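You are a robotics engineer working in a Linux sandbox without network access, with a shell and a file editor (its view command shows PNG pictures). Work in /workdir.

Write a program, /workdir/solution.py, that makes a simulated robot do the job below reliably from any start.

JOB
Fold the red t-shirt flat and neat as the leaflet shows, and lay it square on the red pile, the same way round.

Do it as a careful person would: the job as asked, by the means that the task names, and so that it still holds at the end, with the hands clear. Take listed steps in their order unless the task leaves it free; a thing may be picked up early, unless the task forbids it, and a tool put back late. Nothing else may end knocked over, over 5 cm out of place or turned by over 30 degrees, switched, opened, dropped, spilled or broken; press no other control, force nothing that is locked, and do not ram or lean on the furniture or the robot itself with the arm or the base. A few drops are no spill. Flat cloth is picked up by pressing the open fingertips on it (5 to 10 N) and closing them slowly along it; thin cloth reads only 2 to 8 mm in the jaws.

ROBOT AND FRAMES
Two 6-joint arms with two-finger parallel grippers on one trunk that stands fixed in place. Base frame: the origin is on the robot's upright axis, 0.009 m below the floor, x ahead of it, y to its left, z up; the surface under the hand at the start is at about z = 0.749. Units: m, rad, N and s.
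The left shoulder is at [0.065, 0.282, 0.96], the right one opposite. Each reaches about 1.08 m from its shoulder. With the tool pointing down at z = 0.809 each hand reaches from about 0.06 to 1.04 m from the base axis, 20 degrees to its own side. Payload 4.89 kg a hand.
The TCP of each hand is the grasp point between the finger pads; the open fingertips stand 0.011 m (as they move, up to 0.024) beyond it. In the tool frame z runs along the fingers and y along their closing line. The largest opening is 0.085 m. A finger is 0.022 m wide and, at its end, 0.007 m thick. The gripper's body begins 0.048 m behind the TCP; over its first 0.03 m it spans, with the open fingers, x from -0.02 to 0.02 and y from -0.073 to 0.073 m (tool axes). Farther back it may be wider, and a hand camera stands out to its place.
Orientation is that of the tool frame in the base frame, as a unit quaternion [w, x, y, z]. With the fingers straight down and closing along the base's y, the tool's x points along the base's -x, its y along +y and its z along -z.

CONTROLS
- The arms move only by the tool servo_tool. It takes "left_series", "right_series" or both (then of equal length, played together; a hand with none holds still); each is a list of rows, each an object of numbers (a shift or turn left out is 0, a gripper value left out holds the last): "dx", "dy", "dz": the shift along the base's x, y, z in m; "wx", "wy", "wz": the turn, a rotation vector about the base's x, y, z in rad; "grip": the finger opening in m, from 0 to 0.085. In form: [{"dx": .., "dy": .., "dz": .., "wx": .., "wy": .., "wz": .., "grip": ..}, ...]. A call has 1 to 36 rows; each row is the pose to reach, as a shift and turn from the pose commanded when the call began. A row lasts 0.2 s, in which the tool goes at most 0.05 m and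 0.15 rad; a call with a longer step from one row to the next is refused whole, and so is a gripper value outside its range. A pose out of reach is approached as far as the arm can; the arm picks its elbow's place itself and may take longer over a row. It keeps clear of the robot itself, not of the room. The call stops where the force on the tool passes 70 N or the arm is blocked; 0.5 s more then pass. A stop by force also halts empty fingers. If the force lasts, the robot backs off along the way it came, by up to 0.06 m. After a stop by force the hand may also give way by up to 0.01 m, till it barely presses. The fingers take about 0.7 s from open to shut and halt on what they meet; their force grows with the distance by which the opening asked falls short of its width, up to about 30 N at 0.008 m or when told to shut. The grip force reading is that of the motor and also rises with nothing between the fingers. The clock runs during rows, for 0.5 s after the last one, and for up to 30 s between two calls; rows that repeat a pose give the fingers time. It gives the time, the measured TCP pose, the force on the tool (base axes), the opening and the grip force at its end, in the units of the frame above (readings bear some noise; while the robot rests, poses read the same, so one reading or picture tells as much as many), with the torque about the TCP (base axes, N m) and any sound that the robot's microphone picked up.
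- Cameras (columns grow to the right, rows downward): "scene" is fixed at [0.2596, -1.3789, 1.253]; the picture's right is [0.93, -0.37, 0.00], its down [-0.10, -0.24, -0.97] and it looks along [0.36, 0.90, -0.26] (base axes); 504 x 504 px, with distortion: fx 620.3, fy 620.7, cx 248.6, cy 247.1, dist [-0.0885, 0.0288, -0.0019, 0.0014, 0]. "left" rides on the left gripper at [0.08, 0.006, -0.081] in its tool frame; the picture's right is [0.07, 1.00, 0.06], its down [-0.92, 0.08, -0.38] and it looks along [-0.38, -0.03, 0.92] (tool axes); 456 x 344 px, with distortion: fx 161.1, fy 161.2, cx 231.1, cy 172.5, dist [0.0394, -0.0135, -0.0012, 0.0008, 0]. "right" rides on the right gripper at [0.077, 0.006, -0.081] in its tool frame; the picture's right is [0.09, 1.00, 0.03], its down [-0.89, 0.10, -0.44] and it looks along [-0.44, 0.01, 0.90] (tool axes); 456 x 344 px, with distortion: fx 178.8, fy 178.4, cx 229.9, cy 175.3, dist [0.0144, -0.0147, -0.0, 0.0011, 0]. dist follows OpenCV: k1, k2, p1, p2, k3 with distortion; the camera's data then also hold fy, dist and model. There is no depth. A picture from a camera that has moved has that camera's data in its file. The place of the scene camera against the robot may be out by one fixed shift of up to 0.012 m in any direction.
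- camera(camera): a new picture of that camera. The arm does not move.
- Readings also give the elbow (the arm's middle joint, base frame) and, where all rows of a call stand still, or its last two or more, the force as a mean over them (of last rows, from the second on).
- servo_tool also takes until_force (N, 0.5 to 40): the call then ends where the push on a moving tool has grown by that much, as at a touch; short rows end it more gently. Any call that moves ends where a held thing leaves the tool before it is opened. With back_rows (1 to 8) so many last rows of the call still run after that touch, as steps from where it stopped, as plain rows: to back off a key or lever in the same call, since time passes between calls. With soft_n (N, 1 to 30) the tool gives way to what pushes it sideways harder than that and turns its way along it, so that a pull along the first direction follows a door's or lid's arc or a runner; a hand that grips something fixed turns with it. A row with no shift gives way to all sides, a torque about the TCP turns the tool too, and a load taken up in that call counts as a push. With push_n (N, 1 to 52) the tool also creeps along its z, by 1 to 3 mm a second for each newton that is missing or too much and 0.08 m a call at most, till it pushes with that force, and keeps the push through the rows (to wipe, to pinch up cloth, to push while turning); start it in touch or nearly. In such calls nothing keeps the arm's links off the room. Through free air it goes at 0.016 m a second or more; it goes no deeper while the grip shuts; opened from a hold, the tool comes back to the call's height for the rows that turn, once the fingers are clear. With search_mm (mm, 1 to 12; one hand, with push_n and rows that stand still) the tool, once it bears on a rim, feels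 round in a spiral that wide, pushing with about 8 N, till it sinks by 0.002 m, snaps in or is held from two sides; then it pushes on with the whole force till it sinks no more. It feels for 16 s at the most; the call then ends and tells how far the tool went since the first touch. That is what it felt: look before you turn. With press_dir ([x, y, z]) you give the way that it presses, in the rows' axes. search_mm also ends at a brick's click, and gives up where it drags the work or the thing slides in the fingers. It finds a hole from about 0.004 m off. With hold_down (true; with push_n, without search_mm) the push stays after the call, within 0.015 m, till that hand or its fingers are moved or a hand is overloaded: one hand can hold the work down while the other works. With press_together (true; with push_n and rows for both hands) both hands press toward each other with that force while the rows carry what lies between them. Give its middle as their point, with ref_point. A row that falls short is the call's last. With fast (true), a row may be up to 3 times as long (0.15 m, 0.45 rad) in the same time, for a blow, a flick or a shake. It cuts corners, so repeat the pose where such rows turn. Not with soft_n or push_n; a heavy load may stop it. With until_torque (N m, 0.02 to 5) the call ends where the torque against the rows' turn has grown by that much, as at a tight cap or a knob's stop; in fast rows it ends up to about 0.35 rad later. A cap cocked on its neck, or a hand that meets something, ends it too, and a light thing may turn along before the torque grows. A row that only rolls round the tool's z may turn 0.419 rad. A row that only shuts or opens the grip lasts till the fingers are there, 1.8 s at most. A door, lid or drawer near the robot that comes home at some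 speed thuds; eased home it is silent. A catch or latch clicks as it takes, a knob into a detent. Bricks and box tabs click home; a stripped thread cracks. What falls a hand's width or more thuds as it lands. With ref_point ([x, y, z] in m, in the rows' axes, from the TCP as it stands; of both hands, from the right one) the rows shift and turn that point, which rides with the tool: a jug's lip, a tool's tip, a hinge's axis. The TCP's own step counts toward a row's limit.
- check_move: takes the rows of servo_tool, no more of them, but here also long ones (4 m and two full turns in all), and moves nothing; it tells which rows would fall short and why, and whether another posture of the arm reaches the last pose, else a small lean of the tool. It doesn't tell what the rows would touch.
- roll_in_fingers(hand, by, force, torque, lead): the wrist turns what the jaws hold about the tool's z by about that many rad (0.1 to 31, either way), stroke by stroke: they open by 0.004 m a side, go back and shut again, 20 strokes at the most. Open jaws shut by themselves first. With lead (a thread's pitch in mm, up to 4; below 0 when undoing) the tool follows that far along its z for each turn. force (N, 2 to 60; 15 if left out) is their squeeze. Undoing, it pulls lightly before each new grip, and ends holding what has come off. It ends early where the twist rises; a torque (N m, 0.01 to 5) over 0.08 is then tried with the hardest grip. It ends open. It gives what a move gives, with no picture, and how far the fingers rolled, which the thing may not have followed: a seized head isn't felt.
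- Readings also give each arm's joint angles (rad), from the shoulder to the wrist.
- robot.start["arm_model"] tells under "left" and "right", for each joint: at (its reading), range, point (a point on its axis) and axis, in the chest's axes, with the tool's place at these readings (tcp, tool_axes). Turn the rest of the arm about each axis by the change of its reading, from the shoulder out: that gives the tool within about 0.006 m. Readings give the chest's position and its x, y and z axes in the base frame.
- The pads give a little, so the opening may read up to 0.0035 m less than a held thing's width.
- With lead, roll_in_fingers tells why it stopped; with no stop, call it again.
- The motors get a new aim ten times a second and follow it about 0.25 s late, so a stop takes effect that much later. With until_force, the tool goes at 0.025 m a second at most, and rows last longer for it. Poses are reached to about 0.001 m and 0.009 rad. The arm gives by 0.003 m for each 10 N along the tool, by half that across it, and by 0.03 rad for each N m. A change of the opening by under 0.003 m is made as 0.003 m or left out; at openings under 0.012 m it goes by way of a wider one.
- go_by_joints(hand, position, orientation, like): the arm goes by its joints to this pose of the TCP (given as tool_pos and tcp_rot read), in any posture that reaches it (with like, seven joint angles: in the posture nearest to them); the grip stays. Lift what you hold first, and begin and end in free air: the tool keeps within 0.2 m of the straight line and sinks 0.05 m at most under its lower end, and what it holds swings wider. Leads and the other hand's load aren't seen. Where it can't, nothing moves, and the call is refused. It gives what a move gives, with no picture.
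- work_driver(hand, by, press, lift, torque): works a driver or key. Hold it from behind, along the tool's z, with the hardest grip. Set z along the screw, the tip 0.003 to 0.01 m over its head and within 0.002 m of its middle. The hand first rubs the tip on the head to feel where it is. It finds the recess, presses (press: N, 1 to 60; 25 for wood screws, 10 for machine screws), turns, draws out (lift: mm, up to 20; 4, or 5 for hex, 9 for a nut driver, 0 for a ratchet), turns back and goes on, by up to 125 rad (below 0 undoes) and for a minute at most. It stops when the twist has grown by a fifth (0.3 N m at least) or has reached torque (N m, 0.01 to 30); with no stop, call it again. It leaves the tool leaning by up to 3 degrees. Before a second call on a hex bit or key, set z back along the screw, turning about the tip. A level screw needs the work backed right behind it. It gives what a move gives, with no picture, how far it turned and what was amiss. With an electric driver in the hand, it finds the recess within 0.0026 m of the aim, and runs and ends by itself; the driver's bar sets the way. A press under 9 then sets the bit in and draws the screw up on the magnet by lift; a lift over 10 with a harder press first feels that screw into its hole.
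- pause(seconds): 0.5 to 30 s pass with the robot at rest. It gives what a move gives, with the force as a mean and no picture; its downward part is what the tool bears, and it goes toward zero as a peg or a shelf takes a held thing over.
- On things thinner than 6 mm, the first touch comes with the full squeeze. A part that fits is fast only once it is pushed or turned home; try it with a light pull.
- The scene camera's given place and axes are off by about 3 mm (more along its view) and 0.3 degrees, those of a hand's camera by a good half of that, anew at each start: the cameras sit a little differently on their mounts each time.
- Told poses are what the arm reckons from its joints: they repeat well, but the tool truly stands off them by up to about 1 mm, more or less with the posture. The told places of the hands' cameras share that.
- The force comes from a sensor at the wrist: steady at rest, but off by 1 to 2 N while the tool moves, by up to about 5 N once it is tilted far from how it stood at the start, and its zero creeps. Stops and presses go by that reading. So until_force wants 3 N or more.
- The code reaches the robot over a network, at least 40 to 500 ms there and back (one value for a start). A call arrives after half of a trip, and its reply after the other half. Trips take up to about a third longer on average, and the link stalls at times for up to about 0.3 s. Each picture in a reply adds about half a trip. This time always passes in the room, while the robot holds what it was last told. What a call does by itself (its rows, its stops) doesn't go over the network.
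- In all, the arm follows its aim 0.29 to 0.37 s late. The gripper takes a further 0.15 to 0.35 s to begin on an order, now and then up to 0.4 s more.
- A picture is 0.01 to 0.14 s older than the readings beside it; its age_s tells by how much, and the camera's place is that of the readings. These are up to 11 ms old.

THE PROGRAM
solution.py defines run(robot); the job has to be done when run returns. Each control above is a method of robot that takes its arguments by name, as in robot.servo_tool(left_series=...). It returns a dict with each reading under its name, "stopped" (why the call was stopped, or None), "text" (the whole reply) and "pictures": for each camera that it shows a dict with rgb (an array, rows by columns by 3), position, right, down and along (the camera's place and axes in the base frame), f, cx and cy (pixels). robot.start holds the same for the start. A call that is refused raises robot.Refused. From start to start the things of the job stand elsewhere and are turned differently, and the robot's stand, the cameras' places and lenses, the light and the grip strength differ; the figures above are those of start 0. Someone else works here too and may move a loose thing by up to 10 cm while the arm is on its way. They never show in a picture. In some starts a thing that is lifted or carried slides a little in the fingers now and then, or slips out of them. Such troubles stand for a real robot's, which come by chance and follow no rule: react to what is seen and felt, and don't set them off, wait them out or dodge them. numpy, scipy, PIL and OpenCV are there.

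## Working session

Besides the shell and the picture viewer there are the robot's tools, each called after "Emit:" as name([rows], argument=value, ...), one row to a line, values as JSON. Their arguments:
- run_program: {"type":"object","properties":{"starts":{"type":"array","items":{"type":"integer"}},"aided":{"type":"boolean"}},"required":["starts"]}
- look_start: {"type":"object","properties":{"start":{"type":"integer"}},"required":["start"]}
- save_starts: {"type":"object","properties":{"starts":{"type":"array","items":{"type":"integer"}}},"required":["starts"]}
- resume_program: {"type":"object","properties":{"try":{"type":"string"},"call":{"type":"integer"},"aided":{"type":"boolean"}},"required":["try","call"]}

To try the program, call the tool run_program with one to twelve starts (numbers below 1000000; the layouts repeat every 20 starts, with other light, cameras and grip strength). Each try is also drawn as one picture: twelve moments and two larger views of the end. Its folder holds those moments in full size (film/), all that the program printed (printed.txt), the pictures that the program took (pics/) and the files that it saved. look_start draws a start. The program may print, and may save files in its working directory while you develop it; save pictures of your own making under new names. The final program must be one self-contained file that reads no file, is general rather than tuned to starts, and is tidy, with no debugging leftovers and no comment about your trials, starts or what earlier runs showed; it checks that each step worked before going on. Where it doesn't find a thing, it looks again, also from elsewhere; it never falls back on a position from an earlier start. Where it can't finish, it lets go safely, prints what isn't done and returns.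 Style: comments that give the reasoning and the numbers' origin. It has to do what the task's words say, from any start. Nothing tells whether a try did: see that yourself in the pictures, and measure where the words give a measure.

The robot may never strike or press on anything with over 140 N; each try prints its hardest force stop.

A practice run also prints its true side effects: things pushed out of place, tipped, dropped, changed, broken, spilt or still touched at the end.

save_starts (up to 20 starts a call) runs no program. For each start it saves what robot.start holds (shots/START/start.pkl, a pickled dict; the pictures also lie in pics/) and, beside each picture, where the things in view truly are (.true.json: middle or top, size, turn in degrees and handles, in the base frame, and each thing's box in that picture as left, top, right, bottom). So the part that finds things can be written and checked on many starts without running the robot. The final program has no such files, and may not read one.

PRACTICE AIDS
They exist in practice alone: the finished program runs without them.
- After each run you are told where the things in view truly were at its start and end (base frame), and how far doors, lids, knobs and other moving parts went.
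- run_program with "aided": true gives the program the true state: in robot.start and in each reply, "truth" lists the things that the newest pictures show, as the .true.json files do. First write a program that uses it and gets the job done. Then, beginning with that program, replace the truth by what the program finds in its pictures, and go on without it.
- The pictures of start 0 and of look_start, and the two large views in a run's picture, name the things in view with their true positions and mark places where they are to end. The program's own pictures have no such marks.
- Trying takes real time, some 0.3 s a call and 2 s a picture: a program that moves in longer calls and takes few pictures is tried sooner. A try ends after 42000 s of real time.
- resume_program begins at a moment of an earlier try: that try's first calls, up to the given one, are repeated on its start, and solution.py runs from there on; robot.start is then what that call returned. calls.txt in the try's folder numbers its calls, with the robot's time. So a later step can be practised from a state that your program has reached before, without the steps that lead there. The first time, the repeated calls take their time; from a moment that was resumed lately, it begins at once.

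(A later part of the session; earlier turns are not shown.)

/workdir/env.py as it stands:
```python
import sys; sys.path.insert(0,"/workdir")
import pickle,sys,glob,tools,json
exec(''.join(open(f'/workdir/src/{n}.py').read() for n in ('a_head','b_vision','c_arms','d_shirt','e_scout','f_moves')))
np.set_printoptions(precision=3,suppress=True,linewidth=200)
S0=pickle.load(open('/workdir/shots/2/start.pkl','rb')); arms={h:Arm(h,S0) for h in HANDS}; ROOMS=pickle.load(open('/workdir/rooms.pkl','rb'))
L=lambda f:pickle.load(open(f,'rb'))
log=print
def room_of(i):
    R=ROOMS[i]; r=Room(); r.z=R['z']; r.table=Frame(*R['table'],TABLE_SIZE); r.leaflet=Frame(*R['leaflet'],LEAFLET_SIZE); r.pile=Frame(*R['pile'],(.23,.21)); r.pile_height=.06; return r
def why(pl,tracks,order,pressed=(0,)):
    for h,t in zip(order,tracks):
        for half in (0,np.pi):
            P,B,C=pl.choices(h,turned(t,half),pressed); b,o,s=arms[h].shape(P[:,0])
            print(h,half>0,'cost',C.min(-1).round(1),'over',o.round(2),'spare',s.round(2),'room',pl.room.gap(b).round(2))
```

Emit:
run_program(starts=[646,647,648,649,650,651,652,653,654,655,656,657])

```text
start 646: the program ran to its end; ended at 384 s after 130 calls; force stops 0; side effects: none; picture: runs/051_start646/film.png
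truly, at the start (base frame, m): red t-shirt middle [0.69, -0.044, 0.77], its own corners (two of the hem, then the upper outer ends) [[0.629, 0.009, 0.741], [0.667, -0.065, 0.744], [0.641, -0.116, 0.741], [0.679, 0.061, 0.741]], the middle of its top edge [0.768, -0.109, 0.749], 18% lying open; folded red t-shirt middle [0.602, -0.466, 0.792], turned -103.0 degrees; folded red t-shirt middle [0.603, -0.481, 0.771], turned -102.0 degrees; folded red t-shirt middle [0.61, -0.477, 0.75], turned -104.0 degrees
truly, at the end (base frame, m): red t-shirt middle [0.594, -0.47, 0.816], its own corners (two of the hem, then the upper outer ends) [[0.73, -0.445, 0.807], [0.707, -0.54, 0.809], [0.593, -0.519, 0.817], [0.605, -0.488, 0.828]], the middle of its top edge [0.706, -0.507, 0.81], 26% lying open; folded red t-shirt middle [0.602, -0.466, 0.792], turned -103.0 degrees; folded red t-shirt middle [0.603, -0.481, 0.771], turned -102.0 degrees; folded red t-shirt middle [0.61, -0.477, 0.75], turned -104.0 degrees
On the pile: the print is 19 mm off the middle, the cloth juts out by 0 mm.
The shirt lies folded on the pile.

start 647: the program ran to its end; ended at 1236 s after 391 calls; force stops 0; side effects: none; picture: runs/051_start647/film.png
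truly, at the start (base frame, m): red t-shirt middle [0.917, -0.137, 0.78], its own corners (two of the hem, then the upper outer ends) [[0.884, -0.063, 0.752], [0.888, -0.146, 0.754], [0.843, -0.181, 0.751], [0.952, -0.037, 0.751]], the middle of its top edge [0.961, -0.229, 0.759], 18% lying open; folded red t-shirt middle [0.594, -0.5, 0.802], turned -113.0 degrees; folded red t-shirt middle [0.597, -0.505, 0.781], turned -112.0 degrees; folded red t-shirt middle [0.606, -0.501, 0.76], turned -115.0 degrees; shirt leaflet middle [0.822, -0.712, 0.883], turned -128.0 degrees
truly, at the end (base frame, m): red t-shirt middle [0.579, -0.5, 0.828], its own corners (two of the hem, then the upper outer ends) [[0.692, -0.516, 0.815], [0.649, -0.591, 0.82], [0.557, -0.58, 0.831], [0.643, -0.528, 0.83]], the middle of its top edge [0.678, -0.582, 0.814], 27% lying open; folded red t-shirt middle [0.584, -0.5, 0.802], turned -121.0 degrees; folded red t-shirt middle [0.589, -0.504, 0.781], turned -120.0 degrees; folded red t-shirt middle [0.602, -0.493, 0.76], turned -122.0 degrees
Trying again: a hand has no cloth in it
Trying again: a hand has no cloth in it
On the pile: the print is 19 mm off the middle, the cloth juts out by 8 mm.
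The shirt lies folded on the pile.

start 648: the program ran to its end; ended at 423 s after 148 calls; force stops 0; side effects: none; picture: runs/051_start648/film.png
truly, at the start (base frame, m): red t-shirt middle [0.824, 0.074, 0.776], its own corners (two of the hem, then the upper outer ends) [[0.744, 0.063, 0.748], [0.825, 0.043, 0.75], [0.846, -0.01, 0.747], [0.739, 0.135, 0.747]], the middle of its top edge [0.925, 0.089, 0.755], 18% lying open
truly, at the end (base frame, m): red t-shirt middle [0.826, -0.443, 0.823], its own corners (two of the hem, then the upper outer ends) [[0.916, -0.376, 0.828], [0.948, -0.459, 0.825], [0.848, -0.398, 0.817], [0.871, -0.448, 0.833]], the middle of its top edge [0.942, -0.397, 0.818], 27% lying open
On the pile: the print is 2 mm off the middle, the cloth juts out by 5 mm.
The shirt lies folded on the pile.

start 649: the program ran to its end; ended at 388 s after 133 calls; force stops 0; side effects: none; picture: runs/051_start649/film.png
truly, at the start (base frame, m): red t-shirt middle [0.68, -0.042, 0.779], its own corners (two of the hem, then the upper outer ends) [[0.614, 0.004, 0.75], [0.66, -0.065, 0.753], [0.639, -0.119, 0.75], [0.659, 0.06, 0.75]], the middle of its top edge [0.765, -0.1, 0.758], 18% lying open; folded red t-shirt middle [0.554, -0.467, 0.801], turned -108.0 degrees; folded red t-shirt middle [0.554, -0.482, 0.78], turned -107.0 degrees; folded red t-shirt middle [0.561, -0.476, 0.759], turned -110.0 degrees; shirt leaflet middle [0.885, -0.444, 0.881], turned -86.0 degrees
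truly, at the end (base frame, m): red t-shirt middle [0.549, -0.467, 0.825], its own corners (two of the hem, then the upper outer ends) [[0.681, -0.467, 0.816], [0.638, -0.528, 0.82], [0.566, -0.521, 0.831], [0.582, -0.483, 0.831]], the middle of its top edge [0.657, -0.513, 0.818], 26% lying open; folded red t-shirt middle [0.554, -0.467, 0.801], turned -108.0 degrees; folded red t-shirt middle [0.554, -0.482, 0.78], turned -107.0 degrees; folded red t-shirt middle [0.561, -0.476, 0.759], turned -110.0 degrees
On the pile: the print is 12 mm off the middle, the cloth juts out by 1 mm.
The shirt lies folded on the pile.

start 650: the program ran to its end; ended at 373 s after 131 calls; force stops 0; side effects: none; picture: runs/051_start650/film.png
truly, at the start (base frame, m): red t-shirt middle [0.592, 0.119, 0.768], its own corners (two of the hem, then the upper outer ends) [[0.513, 0.138, 0.74], [0.581, 0.09, 0.742], [0.581, 0.033, 0.739], [0.535, 0.207, 0.739]], the middle of its top edge [0.691, 0.097, 0.747], 18% lying open; folded red t-shirt middle [0.51, -0.225, 0.79], turned -121.0 degrees; folded red t-shirt middle [0.508, -0.229, 0.769], turned -120.0 degrees; folded red t-shirt middle [0.516, -0.226, 0.748], turned -122.0 degrees; shirt leaflet middle [0.82, -0.272, 0.871], turned -92.0 degrees
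truly, at the end (base frame, m): red t-shirt middle [0.507, -0.223, 0.814], its own corners (two of the hem, then the upper outer ends) [[0.617, -0.258, 0.809], [0.578, -0.329, 0.811], [0.563, -0.221, 0.81], [0.565, -0.212, 0.811]], the middle of its top edge [0.604, -0.295, 0.808], 27% lying open; folded red t-shirt middle [0.51, -0.225, 0.79], turned -121.0 degrees; folded red t-shirt middle [0.508, -0.229, 0.769], turned -120.0 degrees
On the pile: the print is 6 mm off the middle, the cloth juts out by 1 mm.
The shirt lies folded on the pile.

start 651: the program ran to its end; ended at 312 s after 116 calls; force stops 0; side effects: none; picture: runs/051_start651/film.png
truly, at the start (base frame, m): red t-shirt middle [0.634, -0.038, 0.776], its own corners (two of the hem, then the upper outer ends) [[0.561, -0.003, 0.747], [0.617, -0.063, 0.75], [0.606, -0.119, 0.747], [0.596, 0.061, 0.747]], the middle of its top edge [0.726, -0.081, 0.755], 18% lying open; folded red t-shirt middle [0.567, -0.519, 0.798], turned -79.0 degrees
truly, at the end (base frame, m): red t-shirt middle [0.566, -0.519, 0.823], its own corners (two of the hem, then the upper outer ends) [[0.67, -0.432, 0.813], [0.666, -0.542, 0.824], [0.565, -0.536, 0.816], [0.599, -0.48, 0.825]], the middle of its top edge [0.683, -0.499, 0.808], 26% lying open; folded red t-shirt middle [0.567, -0.519, 0.798], turned -79.0 degrees; folded red t-shirt middle [0.573, -0.52, 0.777], turned -78.0 degrees; folded red t-shirt middle [0.578, -0.512, 0.756], turned -80.0 degrees
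On the pile: the print is 7 mm off the middle, the cloth juts out by 0 mm.
The shirt lies folded on the pile.

start 652: the program ran to its end; ended at 1236 s after 338 calls; force stops 0; side effects: none; picture: runs/051_start652/film.png
truly, at the start (base frame, m): red t-shirt middle [0.638, -0.065, 0.763], its own corners (two of the hem, then the upper outer ends) [[0.559, -0.046, 0.734], [0.627, -0.093, 0.737], [0.627, -0.15, 0.734], [0.58, 0.023, 0.734]], the middle of its top edge [0.737, -0.087, 0.742], 18% lying open; folded red t-shirt middle [0.46, -0.551, 0.785], turned -99.0 degrees; folded red t-shirt middle [0.461, -0.559, 0.764], turned -98.0 degrees; folded red t-shirt middle [0.467, -0.556, 0.743], turned -100.0 degrees
truly, at the end (base frame, m): red t-shirt middle [0.45, -0.55, 0.809], its own corners (two of the hem, then the upper outer ends) [[0.583, -0.528, 0.8], [0.559, -0.623, 0.8], [0.447, -0.555, 0.801], [0.446, -0.508, 0.804]], the middle of its top edge [0.565, -0.566, 0.805], 27% lying open; folded red t-shirt middle [0.46, -0.551, 0.785], turned -99.0 degrees; folded red t-shirt middle [0.461, -0.559, 0.764], turned -98.0 degrees; folded red t-shirt middle [0.467, -0.556, 0.743], turned -100.0 degrees
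On the pile: the print is 9 mm off the middle, the cloth juts out by 22 mm.
On the pile: the print is 2 mm off the middle, the cloth juts out by 6 mm.
The shirt lies folded on the pile.

start 653: the program ran to its end; ended at 567 s after 243 calls; force stops 0; side effects: none; picture: runs/051_start653/film.png
truly, at the start (base frame, m): red t-shirt middle [0.534, -0.02, 0.774], its own corners (two of the hem, then the upper outer ends) [[0.467, 0.025, 0.746], [0.514, -0.043, 0.748], [0.495, -0.097, 0.745], [0.511, 0.082, 0.745]], the middle of its top edge [0.62, -0.075, 0.753], 17% lying open; folded red t-shirt middle [0.45, -0.499, 0.796], turned -93.0 degrees; folded red t-shirt middle [0.454, -0.505, 0.775], turned -92.0 degrees; folded red t-shirt middle [0.458, -0.501, 0.754], turned -95.0 degrees; shirt leaflet middle [0.835, -0.474, 0.877], turned -92.0 degrees
truly, at the end (base frame, m): red t-shirt middle [0.534, -0.02, 0.774], its own corners (two of the hem, then the upper outer ends) [[0.467, 0.025, 0.746], [0.514, -0.043, 0.748], [0.495, -0.097, 0.745], [0.511, 0.082, 0.745]], the middle of its top edge [0.62, -0.075, 0.753], 17% lying open; folded red t-shirt middle [0.45, -0.499, 0.796], turned -93.0 degrees; folded red t-shirt middle [0.454, -0.505, 0.775], turned -92.0 degrees; folded red t-shirt middle [0.458, -0.501, 0.754], turned -95.0 degrees
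Trying again: the pile was not recognised
Trying again: the pile was not recognised
Trying again: the pile was not recognised
Trying again: the pile was not recognised
Trying again: the pile was not recognised
Trying again: the pile was not recognised
Trying again: the pile was not recognised
Trying again: the pile was not recognised
Trying again: the pile was not recognised
Trying again: the pile was not recognised
Not done: folding the shirt and laying it on the pile (the pile was not recognised).

start 654: the program ran to its end; ended at 337 s after 130 calls; force stops 0; side effects: none; picture: runs/051_start654/film.png
truly, at the start (base frame, m): red t-shirt middle [0.685, 0.025, 0.768], its own corners (two of the hem, then the upper outer ends) [[0.606, 0.012, 0.74], [0.687, -0.005, 0.742], [0.709, -0.058, 0.739], [0.598, 0.084, 0.739]], the middle of its top edge [0.786, 0.044, 0.747], 18% lying open; folded red t-shirt middle [0.568, -0.361, 0.79], turned -100.0 degrees; folded red t-shirt middle [0.569, -0.376, 0.769], turned -99.0 degrees; folded red t-shirt middle [0.576, -0.371, 0.748], turned -101.0 degrees; shirt leaflet middle [0.916, -0.4, 0.871], turned -93.0 degrees
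truly, at the end (base frame, m): red t-shirt middle [0.557, -0.36, 0.815], its own corners (two of the hem, then the upper outer ends) [[0.69, -0.329, 0.806], [0.669, -0.416, 0.804], [0.605, -0.332, 0.806], [0.564, -0.391, 0.82]], the middle of its top edge [0.671, -0.403, 0.811], 26% lying open; folded red t-shirt middle [0.568, -0.361, 0.79], turned -100.0 degrees; folded red t-shirt middle [0.569, -0.376, 0.769], turned -99.0 degrees; folded red t-shirt middle [0.576, -0.371, 0.748], turned -101.0 degrees
On the pile: the print is 21 mm off the middle, the cloth juts out by 4 mm.
The shirt lies folded on the pile.

start 655: the program ran to its end; ended at 411 s after 132 calls; force stops 0; side effects: none; picture: runs/051_start655/film.png
truly, at the start (base frame, m): red t-shirt middle [0.64, 0.009, 0.767], its own corners (two of the hem, then the upper outer ends) [[0.561, 0.023, 0.738], [0.631, -0.02, 0.741], [0.635, -0.077, 0.738], [0.578, 0.093, 0.738]], the middle of its top edge [0.741, -0.007, 0.746], 18% lying open; folded red t-shirt middle [0.52, -0.464, 0.789], turned -111.0 degrees; folded red t-shirt middle [0.52, -0.473, 0.768], turned -110.0 degrees; folded red t-shirt middle [0.527, -0.468, 0.747], turned -112.0 degrees; shirt leaflet middle [0.824, -0.36, 0.869], turned -95.0 degrees
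truly, at the end (base frame, m): red t-shirt middle [0.519, -0.461, 0.814], its own corners (two of the hem, then the upper outer ends) [[0.647, -0.456, 0.806], [0.594, -0.551, 0.816], [0.536, -0.526, 0.819], [0.55, -0.465, 0.804]], the middle of its top edge [0.632, -0.5, 0.801], 26% lying open; folded red t-shirt middle [0.52, -0.464, 0.789], turned -111.0 degrees; folded red t-shirt middle [0.52, -0.473, 0.768], turned -110.0 degrees; folded red t-shirt middle [0.527, -0.468, 0.747], turned -112.0 degrees
On the pile: the print is 1 mm off the middle, the cloth juts out by 8 mm.
The shirt lies folded on the pile.

start 656: the program ran to its end; ended at 322 s after 119 calls; force stops 0; side effects: none; picture: runs/051_start656/film.png
truly, at the start (base frame, m): red t-shirt middle [0.644, -0.017, 0.762], its own corners (two of the hem, then the upper outer ends) [[0.564, -0.006, 0.734], [0.636, -0.047, 0.737], [0.641, -0.104, 0.734], [0.579, 0.065, 0.734]], the middle of its top edge [0.745, -0.031, 0.742], 18% lying open; folded red t-shirt middle [0.599, -0.505, 0.784], turned -74.0 degrees; folded red t-shirt middle [0.606, -0.505, 0.763], turned -73.0 degrees
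truly, at the end (base frame, m): red t-shirt middle [0.59, -0.505, 0.811], its own corners (two of the hem, then the upper outer ends) [[0.686, -0.413, 0.798], [0.7, -0.519, 0.805], [0.576, -0.521, 0.808], [0.642, -0.499, 0.816]], the middle of its top edge [0.706, -0.47, 0.798], 28% lying open; folded red t-shirt middle [0.6, -0.505, 0.784], turned -74.0 degrees; folded red t-shirt middle [0.607, -0.505, 0.763], turned -73.0 degrees; folded red t-shirt middle [0.61, -0.498, 0.743], turned -75.0 degrees
On the pile: the print is 1 mm off the middle, the cloth juts out by 9 mm.
The shirt lies folded on the pile.

start 657: the program ran to its end; ended at 27 s after 19 calls; force stops 0; side effects: none; picture: runs/051_start657/film.png
truly, at the start (base frame, m): red t-shirt middle [0.538, -0.037, 0.763], its own corners (two of the hem, then the upper outer ends) [[0.463, -0.006, 0.735], [0.522, -0.063, 0.738], [0.514, -0.12, 0.734], [0.495, 0.059, 0.734]], the middle of its top edge [0.632, -0.075, 0.743], 18% lying open; folded red t-shirt middle [0.535, -0.495, 0.785], turned -100.0 degrees; folded red t-shirt middle [0.536, -0.51, 0.764], turned -99.0 degrees
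truly, at the end (base frame, m): red t-shirt middle [0.538, -0.037, 0.763], its own corners (two of the hem, then the upper outer ends) [[0.463, -0.006, 0.735], [0.522, -0.063, 0.738], [0.514, -0.12, 0.734], [0.495, 0.059, 0.734]], the middle of its top edge [0.632, -0.075, 0.743], 18% lying open; folded red t-shirt middle [0.535, -0.495, 0.785], turned -100.0 degrees; folded red t-shirt middle [0.536, -0.51, 0.764], turned -99.0 degrees
Not done: folding the shirt and laying it on the pile (the shirt, the pile and the leaflet were not all found).
```

View /workdir/runs/051_start653/film.png

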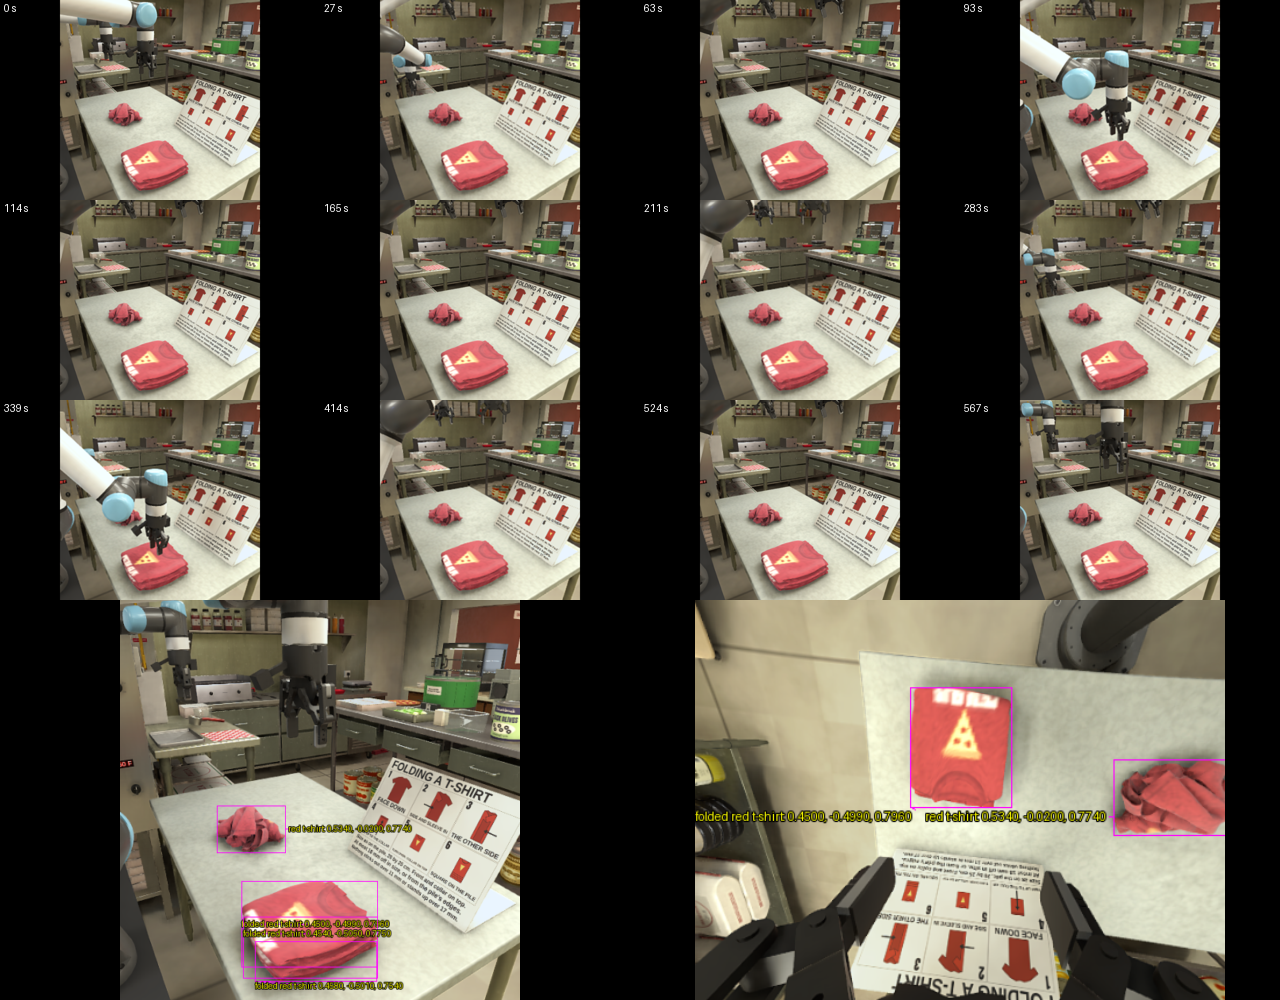

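```bash
cd /workdir; ls runs/051_start653/pics | head -30; ls runs/051_start657/pics; cat sheet.py | head -30; cat off.py | head -60
```

```text
000_left.json
000_left.png
000_right.json
000_right.png
000_scene.json
000_scene.png
002_left.json
002_left.png
003_right.json
003_right.png
006_left.json
006_left.png
007_right.json
007_right.png
009_left.json
009_left.png
010_right.json
010_right.png
011_scene.json
011_scene.png
023_right.json
023_right.png
026_right.json
026_right.png
028_right.json
028_right.png
031_left.json
031_left.png
032_right.json
032_right.png
000_left.json
000_left.png
000_right.json
000_right.png
000_scene.json
000_scene.png
002_left.json
002_left.png
003_right.json
003_right.png
006_left.json
006_left.png
007_right.json
007_right.png
009_left.json
009_left.png
010_right.json
010_right.png
011_scene.json
011_scene.png
014_left.json
014_left.png
015_right.json
015_right.png
016_scene.json
016_scene.png
019_left.json
019_left.png
020_right.json
020_right.png
021_scene.json
021_scene.png
import sys,glob
from tools import *
ims=[]
for d in sys.argv[2:]:
    for f in sorted(glob.glob(d)):
        if '/000_' in f: continue
        im=cv2.imread(f)[...,::-1].copy()
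        if 'left' in f or 'right' in f: im=im[::-1,::-1].copy()
        else: im=cv2.resize(im,None,fx=344/im.shape[0],fy=344/im.shape[0],interpolation=cv2.INTER_AREA)
        cv2.putText(im,f.split('start')[-1].replace('pics/','').replace('film/','')[:-4],(3,14),0,.5,(255,255,0),1); ims.append(im)
save('v/a.png',grid(ims,int(sys.argv[1])))
"""offline Job on saved pictures"""
import os,sys,pickle,glob
sys.path.insert(0,'/workdir'); import tools
exec(''.join(open(f'/workdir/src/{n}.py').read() for n in ('a_head','b_vision','c_arms','d_shirt','e_scout','f_moves','g_job')))
np.set_printoptions(precision=3,suppress=True,linewidth=200); log=print
L=lambda f:pickle.load(open(f,'rb'))
class R0: start=L('/workdir/shots/2/start.pkl'); Refused=KeyError
def job_of(run,st):
    job=Job(R0); d=f'/workdir/runs/{run}_start{st}'; r=job.room
    R=L(d+'/room.pkl') if os.path.exists(d+'/room.pkl') else L('/workdir/rooms.pkl')[int(st)]
    r.z=R['z']; r.table=Frame(*R['table'],TABLE_SIZE); r.leaflet=Frame(*R['leaflet'],LEAFLET_SIZE); r.pile=Frame(*R['pile'],(.23,.21)); r.pile_height=R.get('pile_height',.06); job.dir=d
    return job
def sight_of(job,k):
    S=L(f'{job.dir}/pk/{k:03d}.sight'); job.scout.shirt_at=S[1].mean(0); job.truth=S[3]; job.pics=[]
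    for n in range(k,0,-2):
        f=glob.glob(f'{job.dir}/pk/{n:03d}_*.pkl')
        if not f or len(job.pics)>=3 and not len(job.scout.shirt_in(job.pics)[1]): break
        job.pics.append(L(f[0]))
    return job.scout.shirt_in(job.pics)[0]
def all_sights(pattern):
    for f in sorted(glob.glob(pattern)):
        run,st=f.split('/')[1].split('_start'); job=job_of(run,st); k=int(os.path.basename(f)[:3]); yield f'{run}/{st}:{k}',job,sight_of(job,k)
def job_room(i):
    job=Job(R0); R=L('/workdir/rooms.pkl')[i]; r=job.room; r.z=R['z']; r.table=Frame(*R['table'],TABLE_SIZE); r.leaflet=Frame(*R['leaflet'],LEAFLET_SIZE); r.pile=Frame(*R['pile'],(.226,.206)); r.pile_height=.06; job.heap=R['heap']; return job
def pose_of(run,st,n):
    """tool pose from a saved camera record"""
    import json
    f=glob.glob(f'/workdir/runs/{run}_start{st}/pk/{n:03d}_*.pkl')[0]; p=L(f); h='left' if 'left' in f else 'right'
    S=L(f'/workdir/shots/{st}/start.pkl') if os.path.exists(f'/workdir/shots/{st}') else R0.start
    ax=lambda p:np.array([p['right'],p['down'],p['along']]).T; Rt=Rotation.from_quat(np.roll(S[h+'_tcp_rot'],-1)).as_matrix(); D=ax(p)@ax(S['pictures'][h]).T
    pose=pose_from(np.array(p['position'])-D@(np.array(S['pictures'][h]['position'])-S[h+'_tool_pos']),Rotation.from_matrix(D@Rt).as_matrix()); return h,pose
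def pairs(job,P,n=4):
    a,b=(job.hands.arms[h].shape(P[h])[0] for h in HANDS); d=np.linalg.norm(a[:,None]-b,axis=-1); g=d-NEAREST
    return [(int(i),int(j),round(float(g[i,j]),3),round(float(d[i,j]),3)) for i,j in zip(*np.unravel_index(np.argsort(g,axis=None)[:n],g.shape))]
def at_tcp(pose,tcp): return np.r_[np.array(tcp)+TCP_TO_TIP*rotation_of(pose)[:,2],pose[3:]]
def stuck_poses(run,st):
    import json
    d=f'/workdir/runs/{run}_start{st}/pics/'; S=L(f'/workdir/shots/{st}/start.pkl') if os.path.exists(f'/workdir/shots/{st}') else R0.start; out=[]
    for f in sorted(glob.glob(d+'*_scene.json')):
        n=int(os.path.basename(f)[:3]); P={}
        for h,k in zip(HANDS,(n-2,n-1)):
            g=d+f'{k:03d}_{h}.json'
            if not os.path.exists(g): break
            p=json.load(open(g)); p=p.get('camera_data',p)
            ax=lambda p:np.array([p['right'],p['down'],p['along']]).T; Rt=Rotation.from_quat(np.roll(S[h+'_tcp_rot'],-1)).as_matrix(); D=ax(p)@ax(S['pictures'][h]).T
            P[h]=pose_from(np.array(p['position'])-D@(np.array(S['pictures'][h]['position'])-S[h+'_tool_pos']),Rotation.from_matrix(D@Rt).as_matrix())
        else: out.append(P)
    return out
```

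```bash
cd /workdir; python3 sheet.py 3 'runs/051_start653/pics/02[3-8]_*.png' 'runs/051_start657/pics/0[01]*.png'; cat runs/051_start653/pics/023_right.json | head -c 900; echo; cat t_survey.py; echo ----; cat t_pile.py; echo ----; cat tools.py
```

```text
{"position": [0.4552, -0.5047, 1.2264], "right": [0.1606, 0.9848, -0.0666], "down": [0.9399, -0.1321, 0.315], "along": [0.3014, -0.1132, -0.9467], "f": 174.8, "cx": 236.2, "cy": 180.4, "fy": 174.8, "dist": [0.0049, 0.0081, 0.0003, 0.0008, 0], "model": "radial", "age_s": 0.044}
import glob,time,json,pickle,tools
exec(open('src/a_head.py').read()+open('src/b_vision.py').read())
ims=[]
for i in [1, 2, 4, 7, 8, 10, 12, 13, 16, 18, 19, 6]:
    T=sum([json.load(open(f))['things'] for f in glob.glob(f'shots/{i}/pics/*.true.json')],[])
    z=[t for t in T if t['name']=='red t-shirt'][0]['own_corners'][0][2]-.001
    P=[tools.loadpic(f) for f in sorted(glob.glob(f'runs/003_start{i}/pics/*.png'))]
    for p in P:
        if p['f']<300: p['hidden']=np.zeros((344,456),'u1'); p['hidden'][195:]=1
    t0=time.time()
    H=P[3:]
    heap=find_shirts(H,ROUGH_TABLE_Z)[0]; t1=time.time()
    tb=find_table(P[2:],z,heap); t2=time.time()
    lf=find_leaflet(P[2:],z,tb); heap,pile=find_shirts(H+P[:2],z,tb); t3=time.time()
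    print(i,heap.round(2),pile.round(2),tb.centre.round(3),round(np.degrees(tb.angle),1),lf.centre.round(3),round(np.degrees(wrap(lf.angle))),[(t['centre'],t['yaw']+90) for t in T if 'leaf' in t['name']][:1],np.diff([t0,t1,t2,t3]).round(1))
    o=tools.ortho(P[4],z,res=.005); a=tools.ortho(P[3],z,res=.005); o[:,:150]=a[:,:150]
    for fr in (tb,lf):
        c=fr.corners(); cv2.polylines(o,[np.int32(np.c_[(.9-c[:,1])/.005,(1.5-c[:,0])/.005])],True,(0,255,255))
    f=np.c_[lf.world([[-.0965,-.21],[-.0965,.21],[LEAFLET_LEAN-.0965,.21],[LEAFLET_LEAN-.0965,-.21]]),[z,z,z+.265,z+.265]]
    for p in P[2:4]:
        o=p['rgb'].copy(); u,v,_=project(p,f); cv2.polylines(o,[np.int32(np.c_[u,v])],True,(0,255,255)); ims.append(o[150:494,250:] if len(o)>400 else o[:,:250])
tools.save('v/a.png',tools.grid(ims[:12],6))
----
exec(open('/workdir/env.py').read())
T=L('truths.pkl')
for k in T:
    if 'folded red t-shirt' not in T[k] or 'red t-shirt' not in T[k]: continue
    p=max(T[k]['folded red t-shirt'],key=lambda t:t['centre'][2]); pile=Frame(p['centre'][:2],np.radians(p['yaw']+90),(.23,.21))
    r=Room(); r.z=p['centre'][2]-.053; pl=Planner(arms,r); out=[]
    far=max(arms.values(),key=lambda a:np.linalg.norm(a.base[:2]-pile.centre))
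    for d in (0,.035,.07,.1,.14,.18,.22):
        c,plan=pl.plan(pile_tracks(Frame(pile.centre+d*unit(far.base[:2]-pile.centre),pile.angle),r.z+.06),pressed=())
        out.append(' --    ' if c>100 else f"{c:.1f}/{np.degrees(max(np.linalg.norm(t[:,4:],axis=1).max() for t in plan.values())):.0f}")
        if c<1: break
    print(k,pile.centre,round(np.degrees(wrap(pile.angle))),round(np.linalg.norm(far.base[:2]-pile.centre),2),*out)
----
import numpy as np, cv2, pickle, json
def project(p, X):
    X=np.asarray(X,float); R=np.array([p['right'],p['down'],p['along']],float)
    c=(X-np.array(p['position']))@R.T
    z=c[...,2]; x=c[...,0]/z; y=c[...,1]/z
    k1,k2,p1,p2,k3=p.get('dist',[0]*5); r2=x*x+y*y
    g=1+k1*r2+k2*r2*r2+k3*r2**3
    xd=x*g+2*p1*x*y+p2*(r2+2*x*x); yd=y*g+p1*(r2+2*y*y)+2*p2*x*y
    u=p['f']*xd+p['cx']; v=p.get('fy',p['f'])*yd+p['cy']
    bad=(z<=0.01)|(r2>3.6)
    return np.where(bad,-1e4,u),np.where(bad,-1e4,v)
def ortho(p,z,x0=0.1,x1=1.5,y0=-1.0,y1=0.9,res=0.005,rgb=None):
    xs=np.arange(x1,x0,-res); ys=np.arange(y1,y0,-res)
    X,Y=np.meshgrid(xs,ys,indexing='ij')
    u,v=project(p,np.stack([X,Y,X*0+z],-1))
    return cv2.remap(p['rgb'] if rgb is None else rgb,u.astype('f4'),v.astype('f4'),cv2.INTER_LINEAR)
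def grid(ims,n):
    ims=list(ims)
    h=max(i.shape[0] for i in ims); w=max(i.shape[1] for i in ims)
    ims=[cv2.copyMakeBorder(i,0,h-i.shape[0],0,w-i.shape[1],cv2.BORDER_CONSTANT) for i in ims]
    while len(ims)%n: ims.append(ims[0]*0)
    return np.vstack([np.hstack(ims[i:i+n]) for i in range(0,len(ims),n)])
def save(n,im): cv2.imwrite(n,np.ascontiguousarray(im[...,::-1]))
def loadpic(f):
    p=json.load(open(f[:-4]+'.json')); p['rgb']=np.ascontiguousarray(cv2.imread(f)[...,::-1]); return p
```

View /workdir/v/a.png

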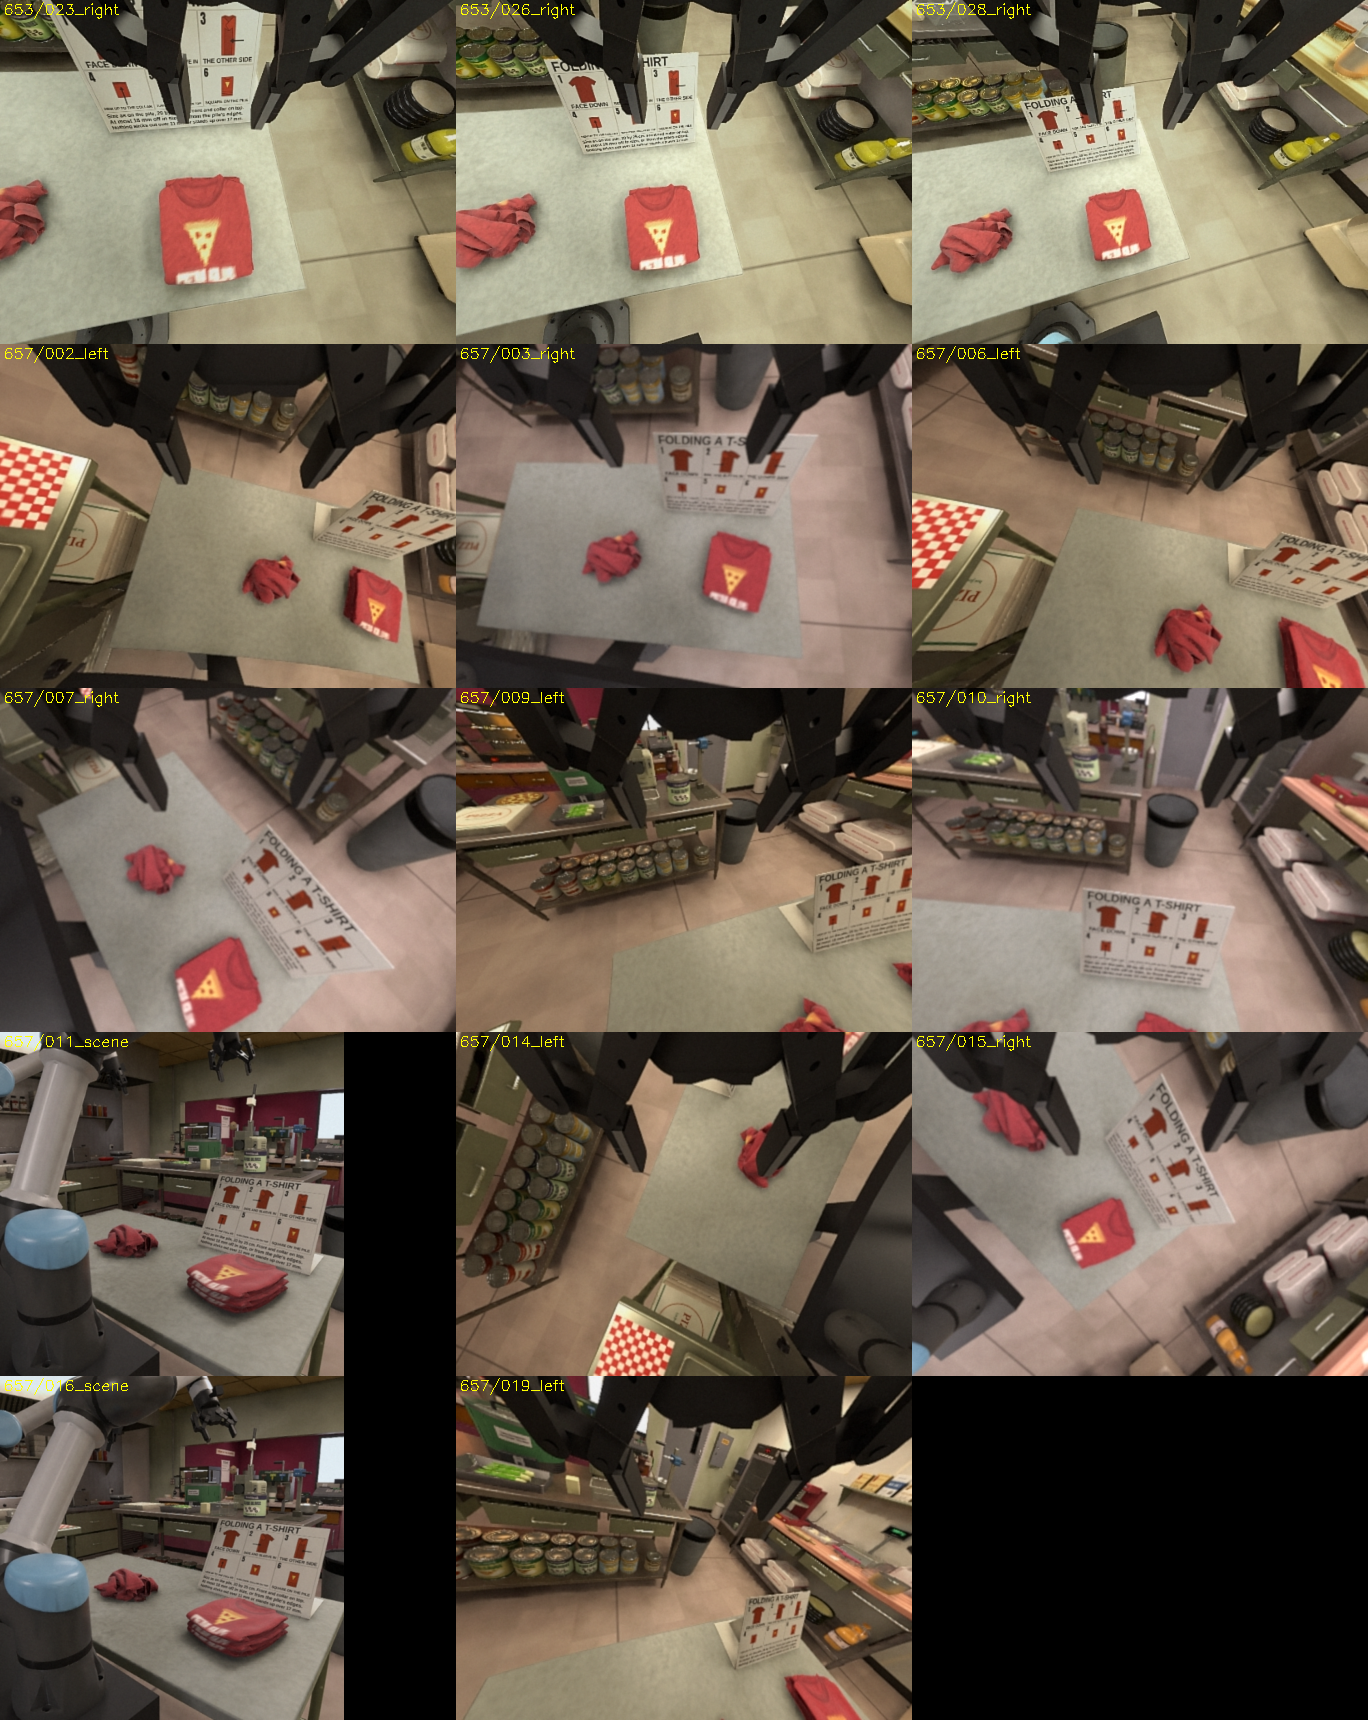

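Emit:
save_starts(starts=[646,647,648,649,650,651,652,653,654,655,656,657])

```text
shots/646: start.pkl, pics/000_scene.true.json, pics/000_right.true.json, pics/000_left.true.json
shots/647: start.pkl, pics/000_scene.true.json, pics/000_right.true.json, pics/000_left.true.json
shots/648: start.pkl, pics/000_scene.true.json, pics/000_right.true.json, pics/000_left.true.json
shots/649: start.pkl, pics/000_scene.true.json, pics/000_right.true.json, pics/000_left.true.json
shots/650: start.pkl, pics/000_scene.true.json, pics/000_right.true.json, pics/000_left.true.json
shots/651: start.pkl, pics/000_scene.true.json, pics/000_right.true.json, pics/000_left.true.json
shots/652: start.pkl, pics/000_scene.true.json, pics/000_right.true.json, pics/000_left.true.json
shots/653: start.pkl, pics/000_scene.true.json, pics/000_right.true.json, pics/000_left.true.json
shots/654: start.pkl, pics/000_scene.true.json, pics/000_right.true.json, pics/000_left.true.json
shots/655: start.pkl, pics/000_scene.true.json, pics/000_right.true.json, pics/000_left.true.json
shots/656: start.pkl, pics/000_scene.true.json, pics/000_right.true.json, pics/000_left.true.json
shots/657: start.pkl, pics/000_scene.true.json, pics/000_right.true.json, pics/000_left.true.json
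```

```bash
cd /workdir && ls shots | wc -l; ls runs | sed 's/_start.*//' | uniq -c | tail -25 | tr '\n' ' '; echo; ls runs/050_start643/pk | head -20; cat src/dev.py | cut -c1-260; cat src/x2.py | cut -c1-200; cat t_col.py | cut -c1-200
```

```text
182
      1 023       1 024       6 025       6 027       6 028       1 029       1 030       1 031       1 032       1 033      12 034       1 038       1 039      12 040      12 041      12 042       1 043       1 044       1 045       1 046       1 047      12 048      12 049      12 050      12 051 
002_left.pkl
003_right.pkl
005_left.pkl
006_right.pkl
008_left.pkl
009_right.pkl
018_right.pkl
020_right.pkl
022_left.pkl
024.sight
024_right.pkl
026_right.pkl
027_left.pkl
036_left.pkl
038_left.pkl
040.sight
040_right.pkl
042_left.pkl
043_right.pkl
051_left.pkl

# ---------------- development only
import os, time, pickle, builtins
_LOG = open('log.txt', 'w')
def log(*a):
    with np.printoptions(precision=3, suppress=True, linewidth=200):
        builtins.print(*a, file=_LOG, flush=True)
try: START = int(os.getcwd().split('start')[-1].split('_')[0])
except ValueError: START = 0
class Spy:
    def __init__(s, robot):
        s.r = robot; s.start = robot.start; s.Refused = robot.Refused; s.n = 0; s.t0 = time.time(); s.truth = None; s.all = []; s.t = 0
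    def camera(s, camera):
        r = s.r.camera(camera=camera); s.n += 1
        s.all = r.get('truth', [])
        for t in s.all:
            if t['name'] == 'red t-shirt' and t != s.truth:
                new = s.truth is None or t['own_corners'] != s.truth['own_corners']
                s.truth = t
                if new: log(f'#{s.n}   truth', t['own_corners'], t['neck'], t['top_z'], t['lies_open'])
        return r
    def servo_tool(s, **k):
        import sys
        f = sys._getframe(1); names = []
        while f and len(names) < 2:
            if f.f_code.co_name not in ('play', 'follow'): names.append(f.f_code.co_name)
            f = f.f_back
        r = s.r.servo_tool(**k); s.n += 1
        if names[0] != 'go' or r['stopped']:
            log(f"#{s.n} [{time.time()-s.t0:.0f} t={r['time']} +{r['time']-s.t:.1f}] {names[0]}", *[f"{h[0]}:{np.round(r[h+'_tool_pos'],3).tolist()} F{r[h+'_ft_force']} w{r[h+'_width']} g{r[h+'_finger_force']}".replace(', ', ' ') for h in HANDS if h+'_series' 
        s.t = r['time']
        return r
    def __getattr__(s, name):
        s.n += 1
        return getattr(s.r, name)
_pic = Hands.picture
def _picture(self, hand):
    p = _pic(self, hand)
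    os.makedirs('pk', exist_ok=True); pickle.dump(p, open(f'pk/{self.robot.n:03d}_{hand}.pkl', 'wb'))
    return p
Hands.picture = _picture
def mvs(job, centre, z, name, hand='right'):
    h = job.hands; pics = []
    for d in ((0, 0), (0.1, 0.02), (0.02, 0.11), (-0.11, 0.03), (-0.02, -0.11)):
        pics.append(h.look(centre - [0.03, 0], z - job.room.z + 0.26, centre + d, [hand]))
    pickle.dump((pics, centre, z, h.robot.all), open(name + '.mvs', 'wb'))

def _trace(name):
    cls = next(c for c in (Slider, Spreader, Folder, Stacker, Job) if name in vars(c)); f = getattr(cls, name)
    def g(self, *a, **k):
        F = self.shirt.frame
        if name != 'fetch': log(f'>> {name} cpu={time.process_time():.0f}')
        r = f(self, *a, **k)
        if name == 'fetch' and r: log('>> SLID', F.centre, np.degrees(F.angle).round(), self.shirt.frame.centre, np.degrees(self.shirt.frame.angle).round())
        return r
    setattr(cls, name, g)
for _n in ('shake_out','hang_from_one_hand','fetch','lay_by_hem','fold_side','fold_hem','put_on_pile','put_down','trail','take_off_pile','push_home'): _trace(_n)
_fit = Sight.fit
def _f(self, outline, *a):
    frame, misfit = _fit(self, outline, *a); log('fit', np.ptp(outline, axis=0), round(misfit, 3), frame.centre, round(np.degrees(frame.angle), 1)); return frame, misfit
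Sight.fit = _f
_tp = Stacker.transfer_plan
def _t(self, sight):
    plan = _tp(self, sight); P = np.array(list(plan.values())); inw = P[::-1, :, :2] - P[:, :, :2]; inw /= np.linalg.norm(inw, axis=-1, keepdims=True)
    log('toe', round(self.planner.plan(self.transfer_tracks(sight))[0], 1), np.degrees(dot(P[..., 4:], inw)).round().astype(int).tolist()); return plan
Stacker.transfer_plan = _t
_sight = Scout.sight_shirt
def _s(self):
    r = self.hands.robot
    s = _sight(self)
    if s: pickle.dump((self.room.z, s.rim, s.pizza, r.truth), open(f'pk/{r.n:03d}.sight', 'wb')); log('sight', r.n, s.centre, round(s.area, 4))
    self.count = getattr(self, 'count', 0) + 1
    if time.time() - r.t0 > LIMIT or self.count > 32: raise GiveUp('time')
    return s
Scout.sight_shirt = _s
def print(*a): log('PRINT', *a); builtins.print(str(a[-1])[-70:])
LIMIT = 10000
_pd = Job.put_down
def _p(self):
    self.fails = getattr(self, 'fails', 0) + 1
    for h in (*HANDS, 'scene'): self.hands.robot.camera(camera=h)
    if self.fails == 14: raise GiveUp('fails')
    return _pd(self)
Job.put_down = _p
_mp = Scout.measure_pile
def _m(self, *a):
    _mp(self, *a); r = self.room; f = lambda F: (F.centre, F.angle)
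    log('pile', self.hands.robot.n, r.pile.centre, round(np.degrees(r.pile.angle), 1), r.pile.size, round(r.pile_height, 4), [(t['centre'], t['yaw'] + 90) for t in self.hands.robot.all if t['name'].st
    if not os.path.exists('room.pkl'): pickle.dump(dict(z=r.z, table=f(r.table), leaflet=f(r.leaflet), pile=f(r.pile), pile_height=r.pile_height, heap=(self.shirt_at, 0)), open('room.pkl', 'wb'))
Scout.measure_pile = _m
_rest = Job.rest
def _r(job):
    if job.room.pile_height > 0.075:
        job.hands.robot.camera(camera='scene')
        mvs(job, job.room.pile.centre, job.room.z + job.room.pile_height - FOLDED_HEIGHT, 'end')
    return _rest(job)
Job.rest = _r
_run = run
def run(robot): _run(Spy(robot))
exec(open('/workdir/off.py').read())
ims=[]
for f in sys.argv[1:]:
  for name,job,s in all_sights(f):
    z=job.room.z; g=Grid(s.centre,.6,.002); within=job.room.table.outside(g.xy)<0; row=[]
    for p in job.pics[:3]:
        c,sh=g.draw(p,z+.004); c=balanced(c,sh&within); R,G,B=np.moveaxis(c,-1,0)
        a=np.clip(c*120,0,255).astype('u1'); m=np.zeros_like(a); m[(R-B)/(R+B)>.2]=(0,0,160); m[redness(c)>.2]=(160,0,0); m[yellow(c)]=(255,255,0); m[(G>.8)&(g.read(s.depths,g.xy-g.origin+g.origin)*0+
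        row+=[a[215:385,215:385],m[215:385,215:385]]
    im=np.ascontiguousarray(np.hstack(row)); cv2.putText(im,name,(3,14),0,.5,(255,255,0),1); ims.append(im)
tools.save('v/a.png',tools.grid(ims,2))
```

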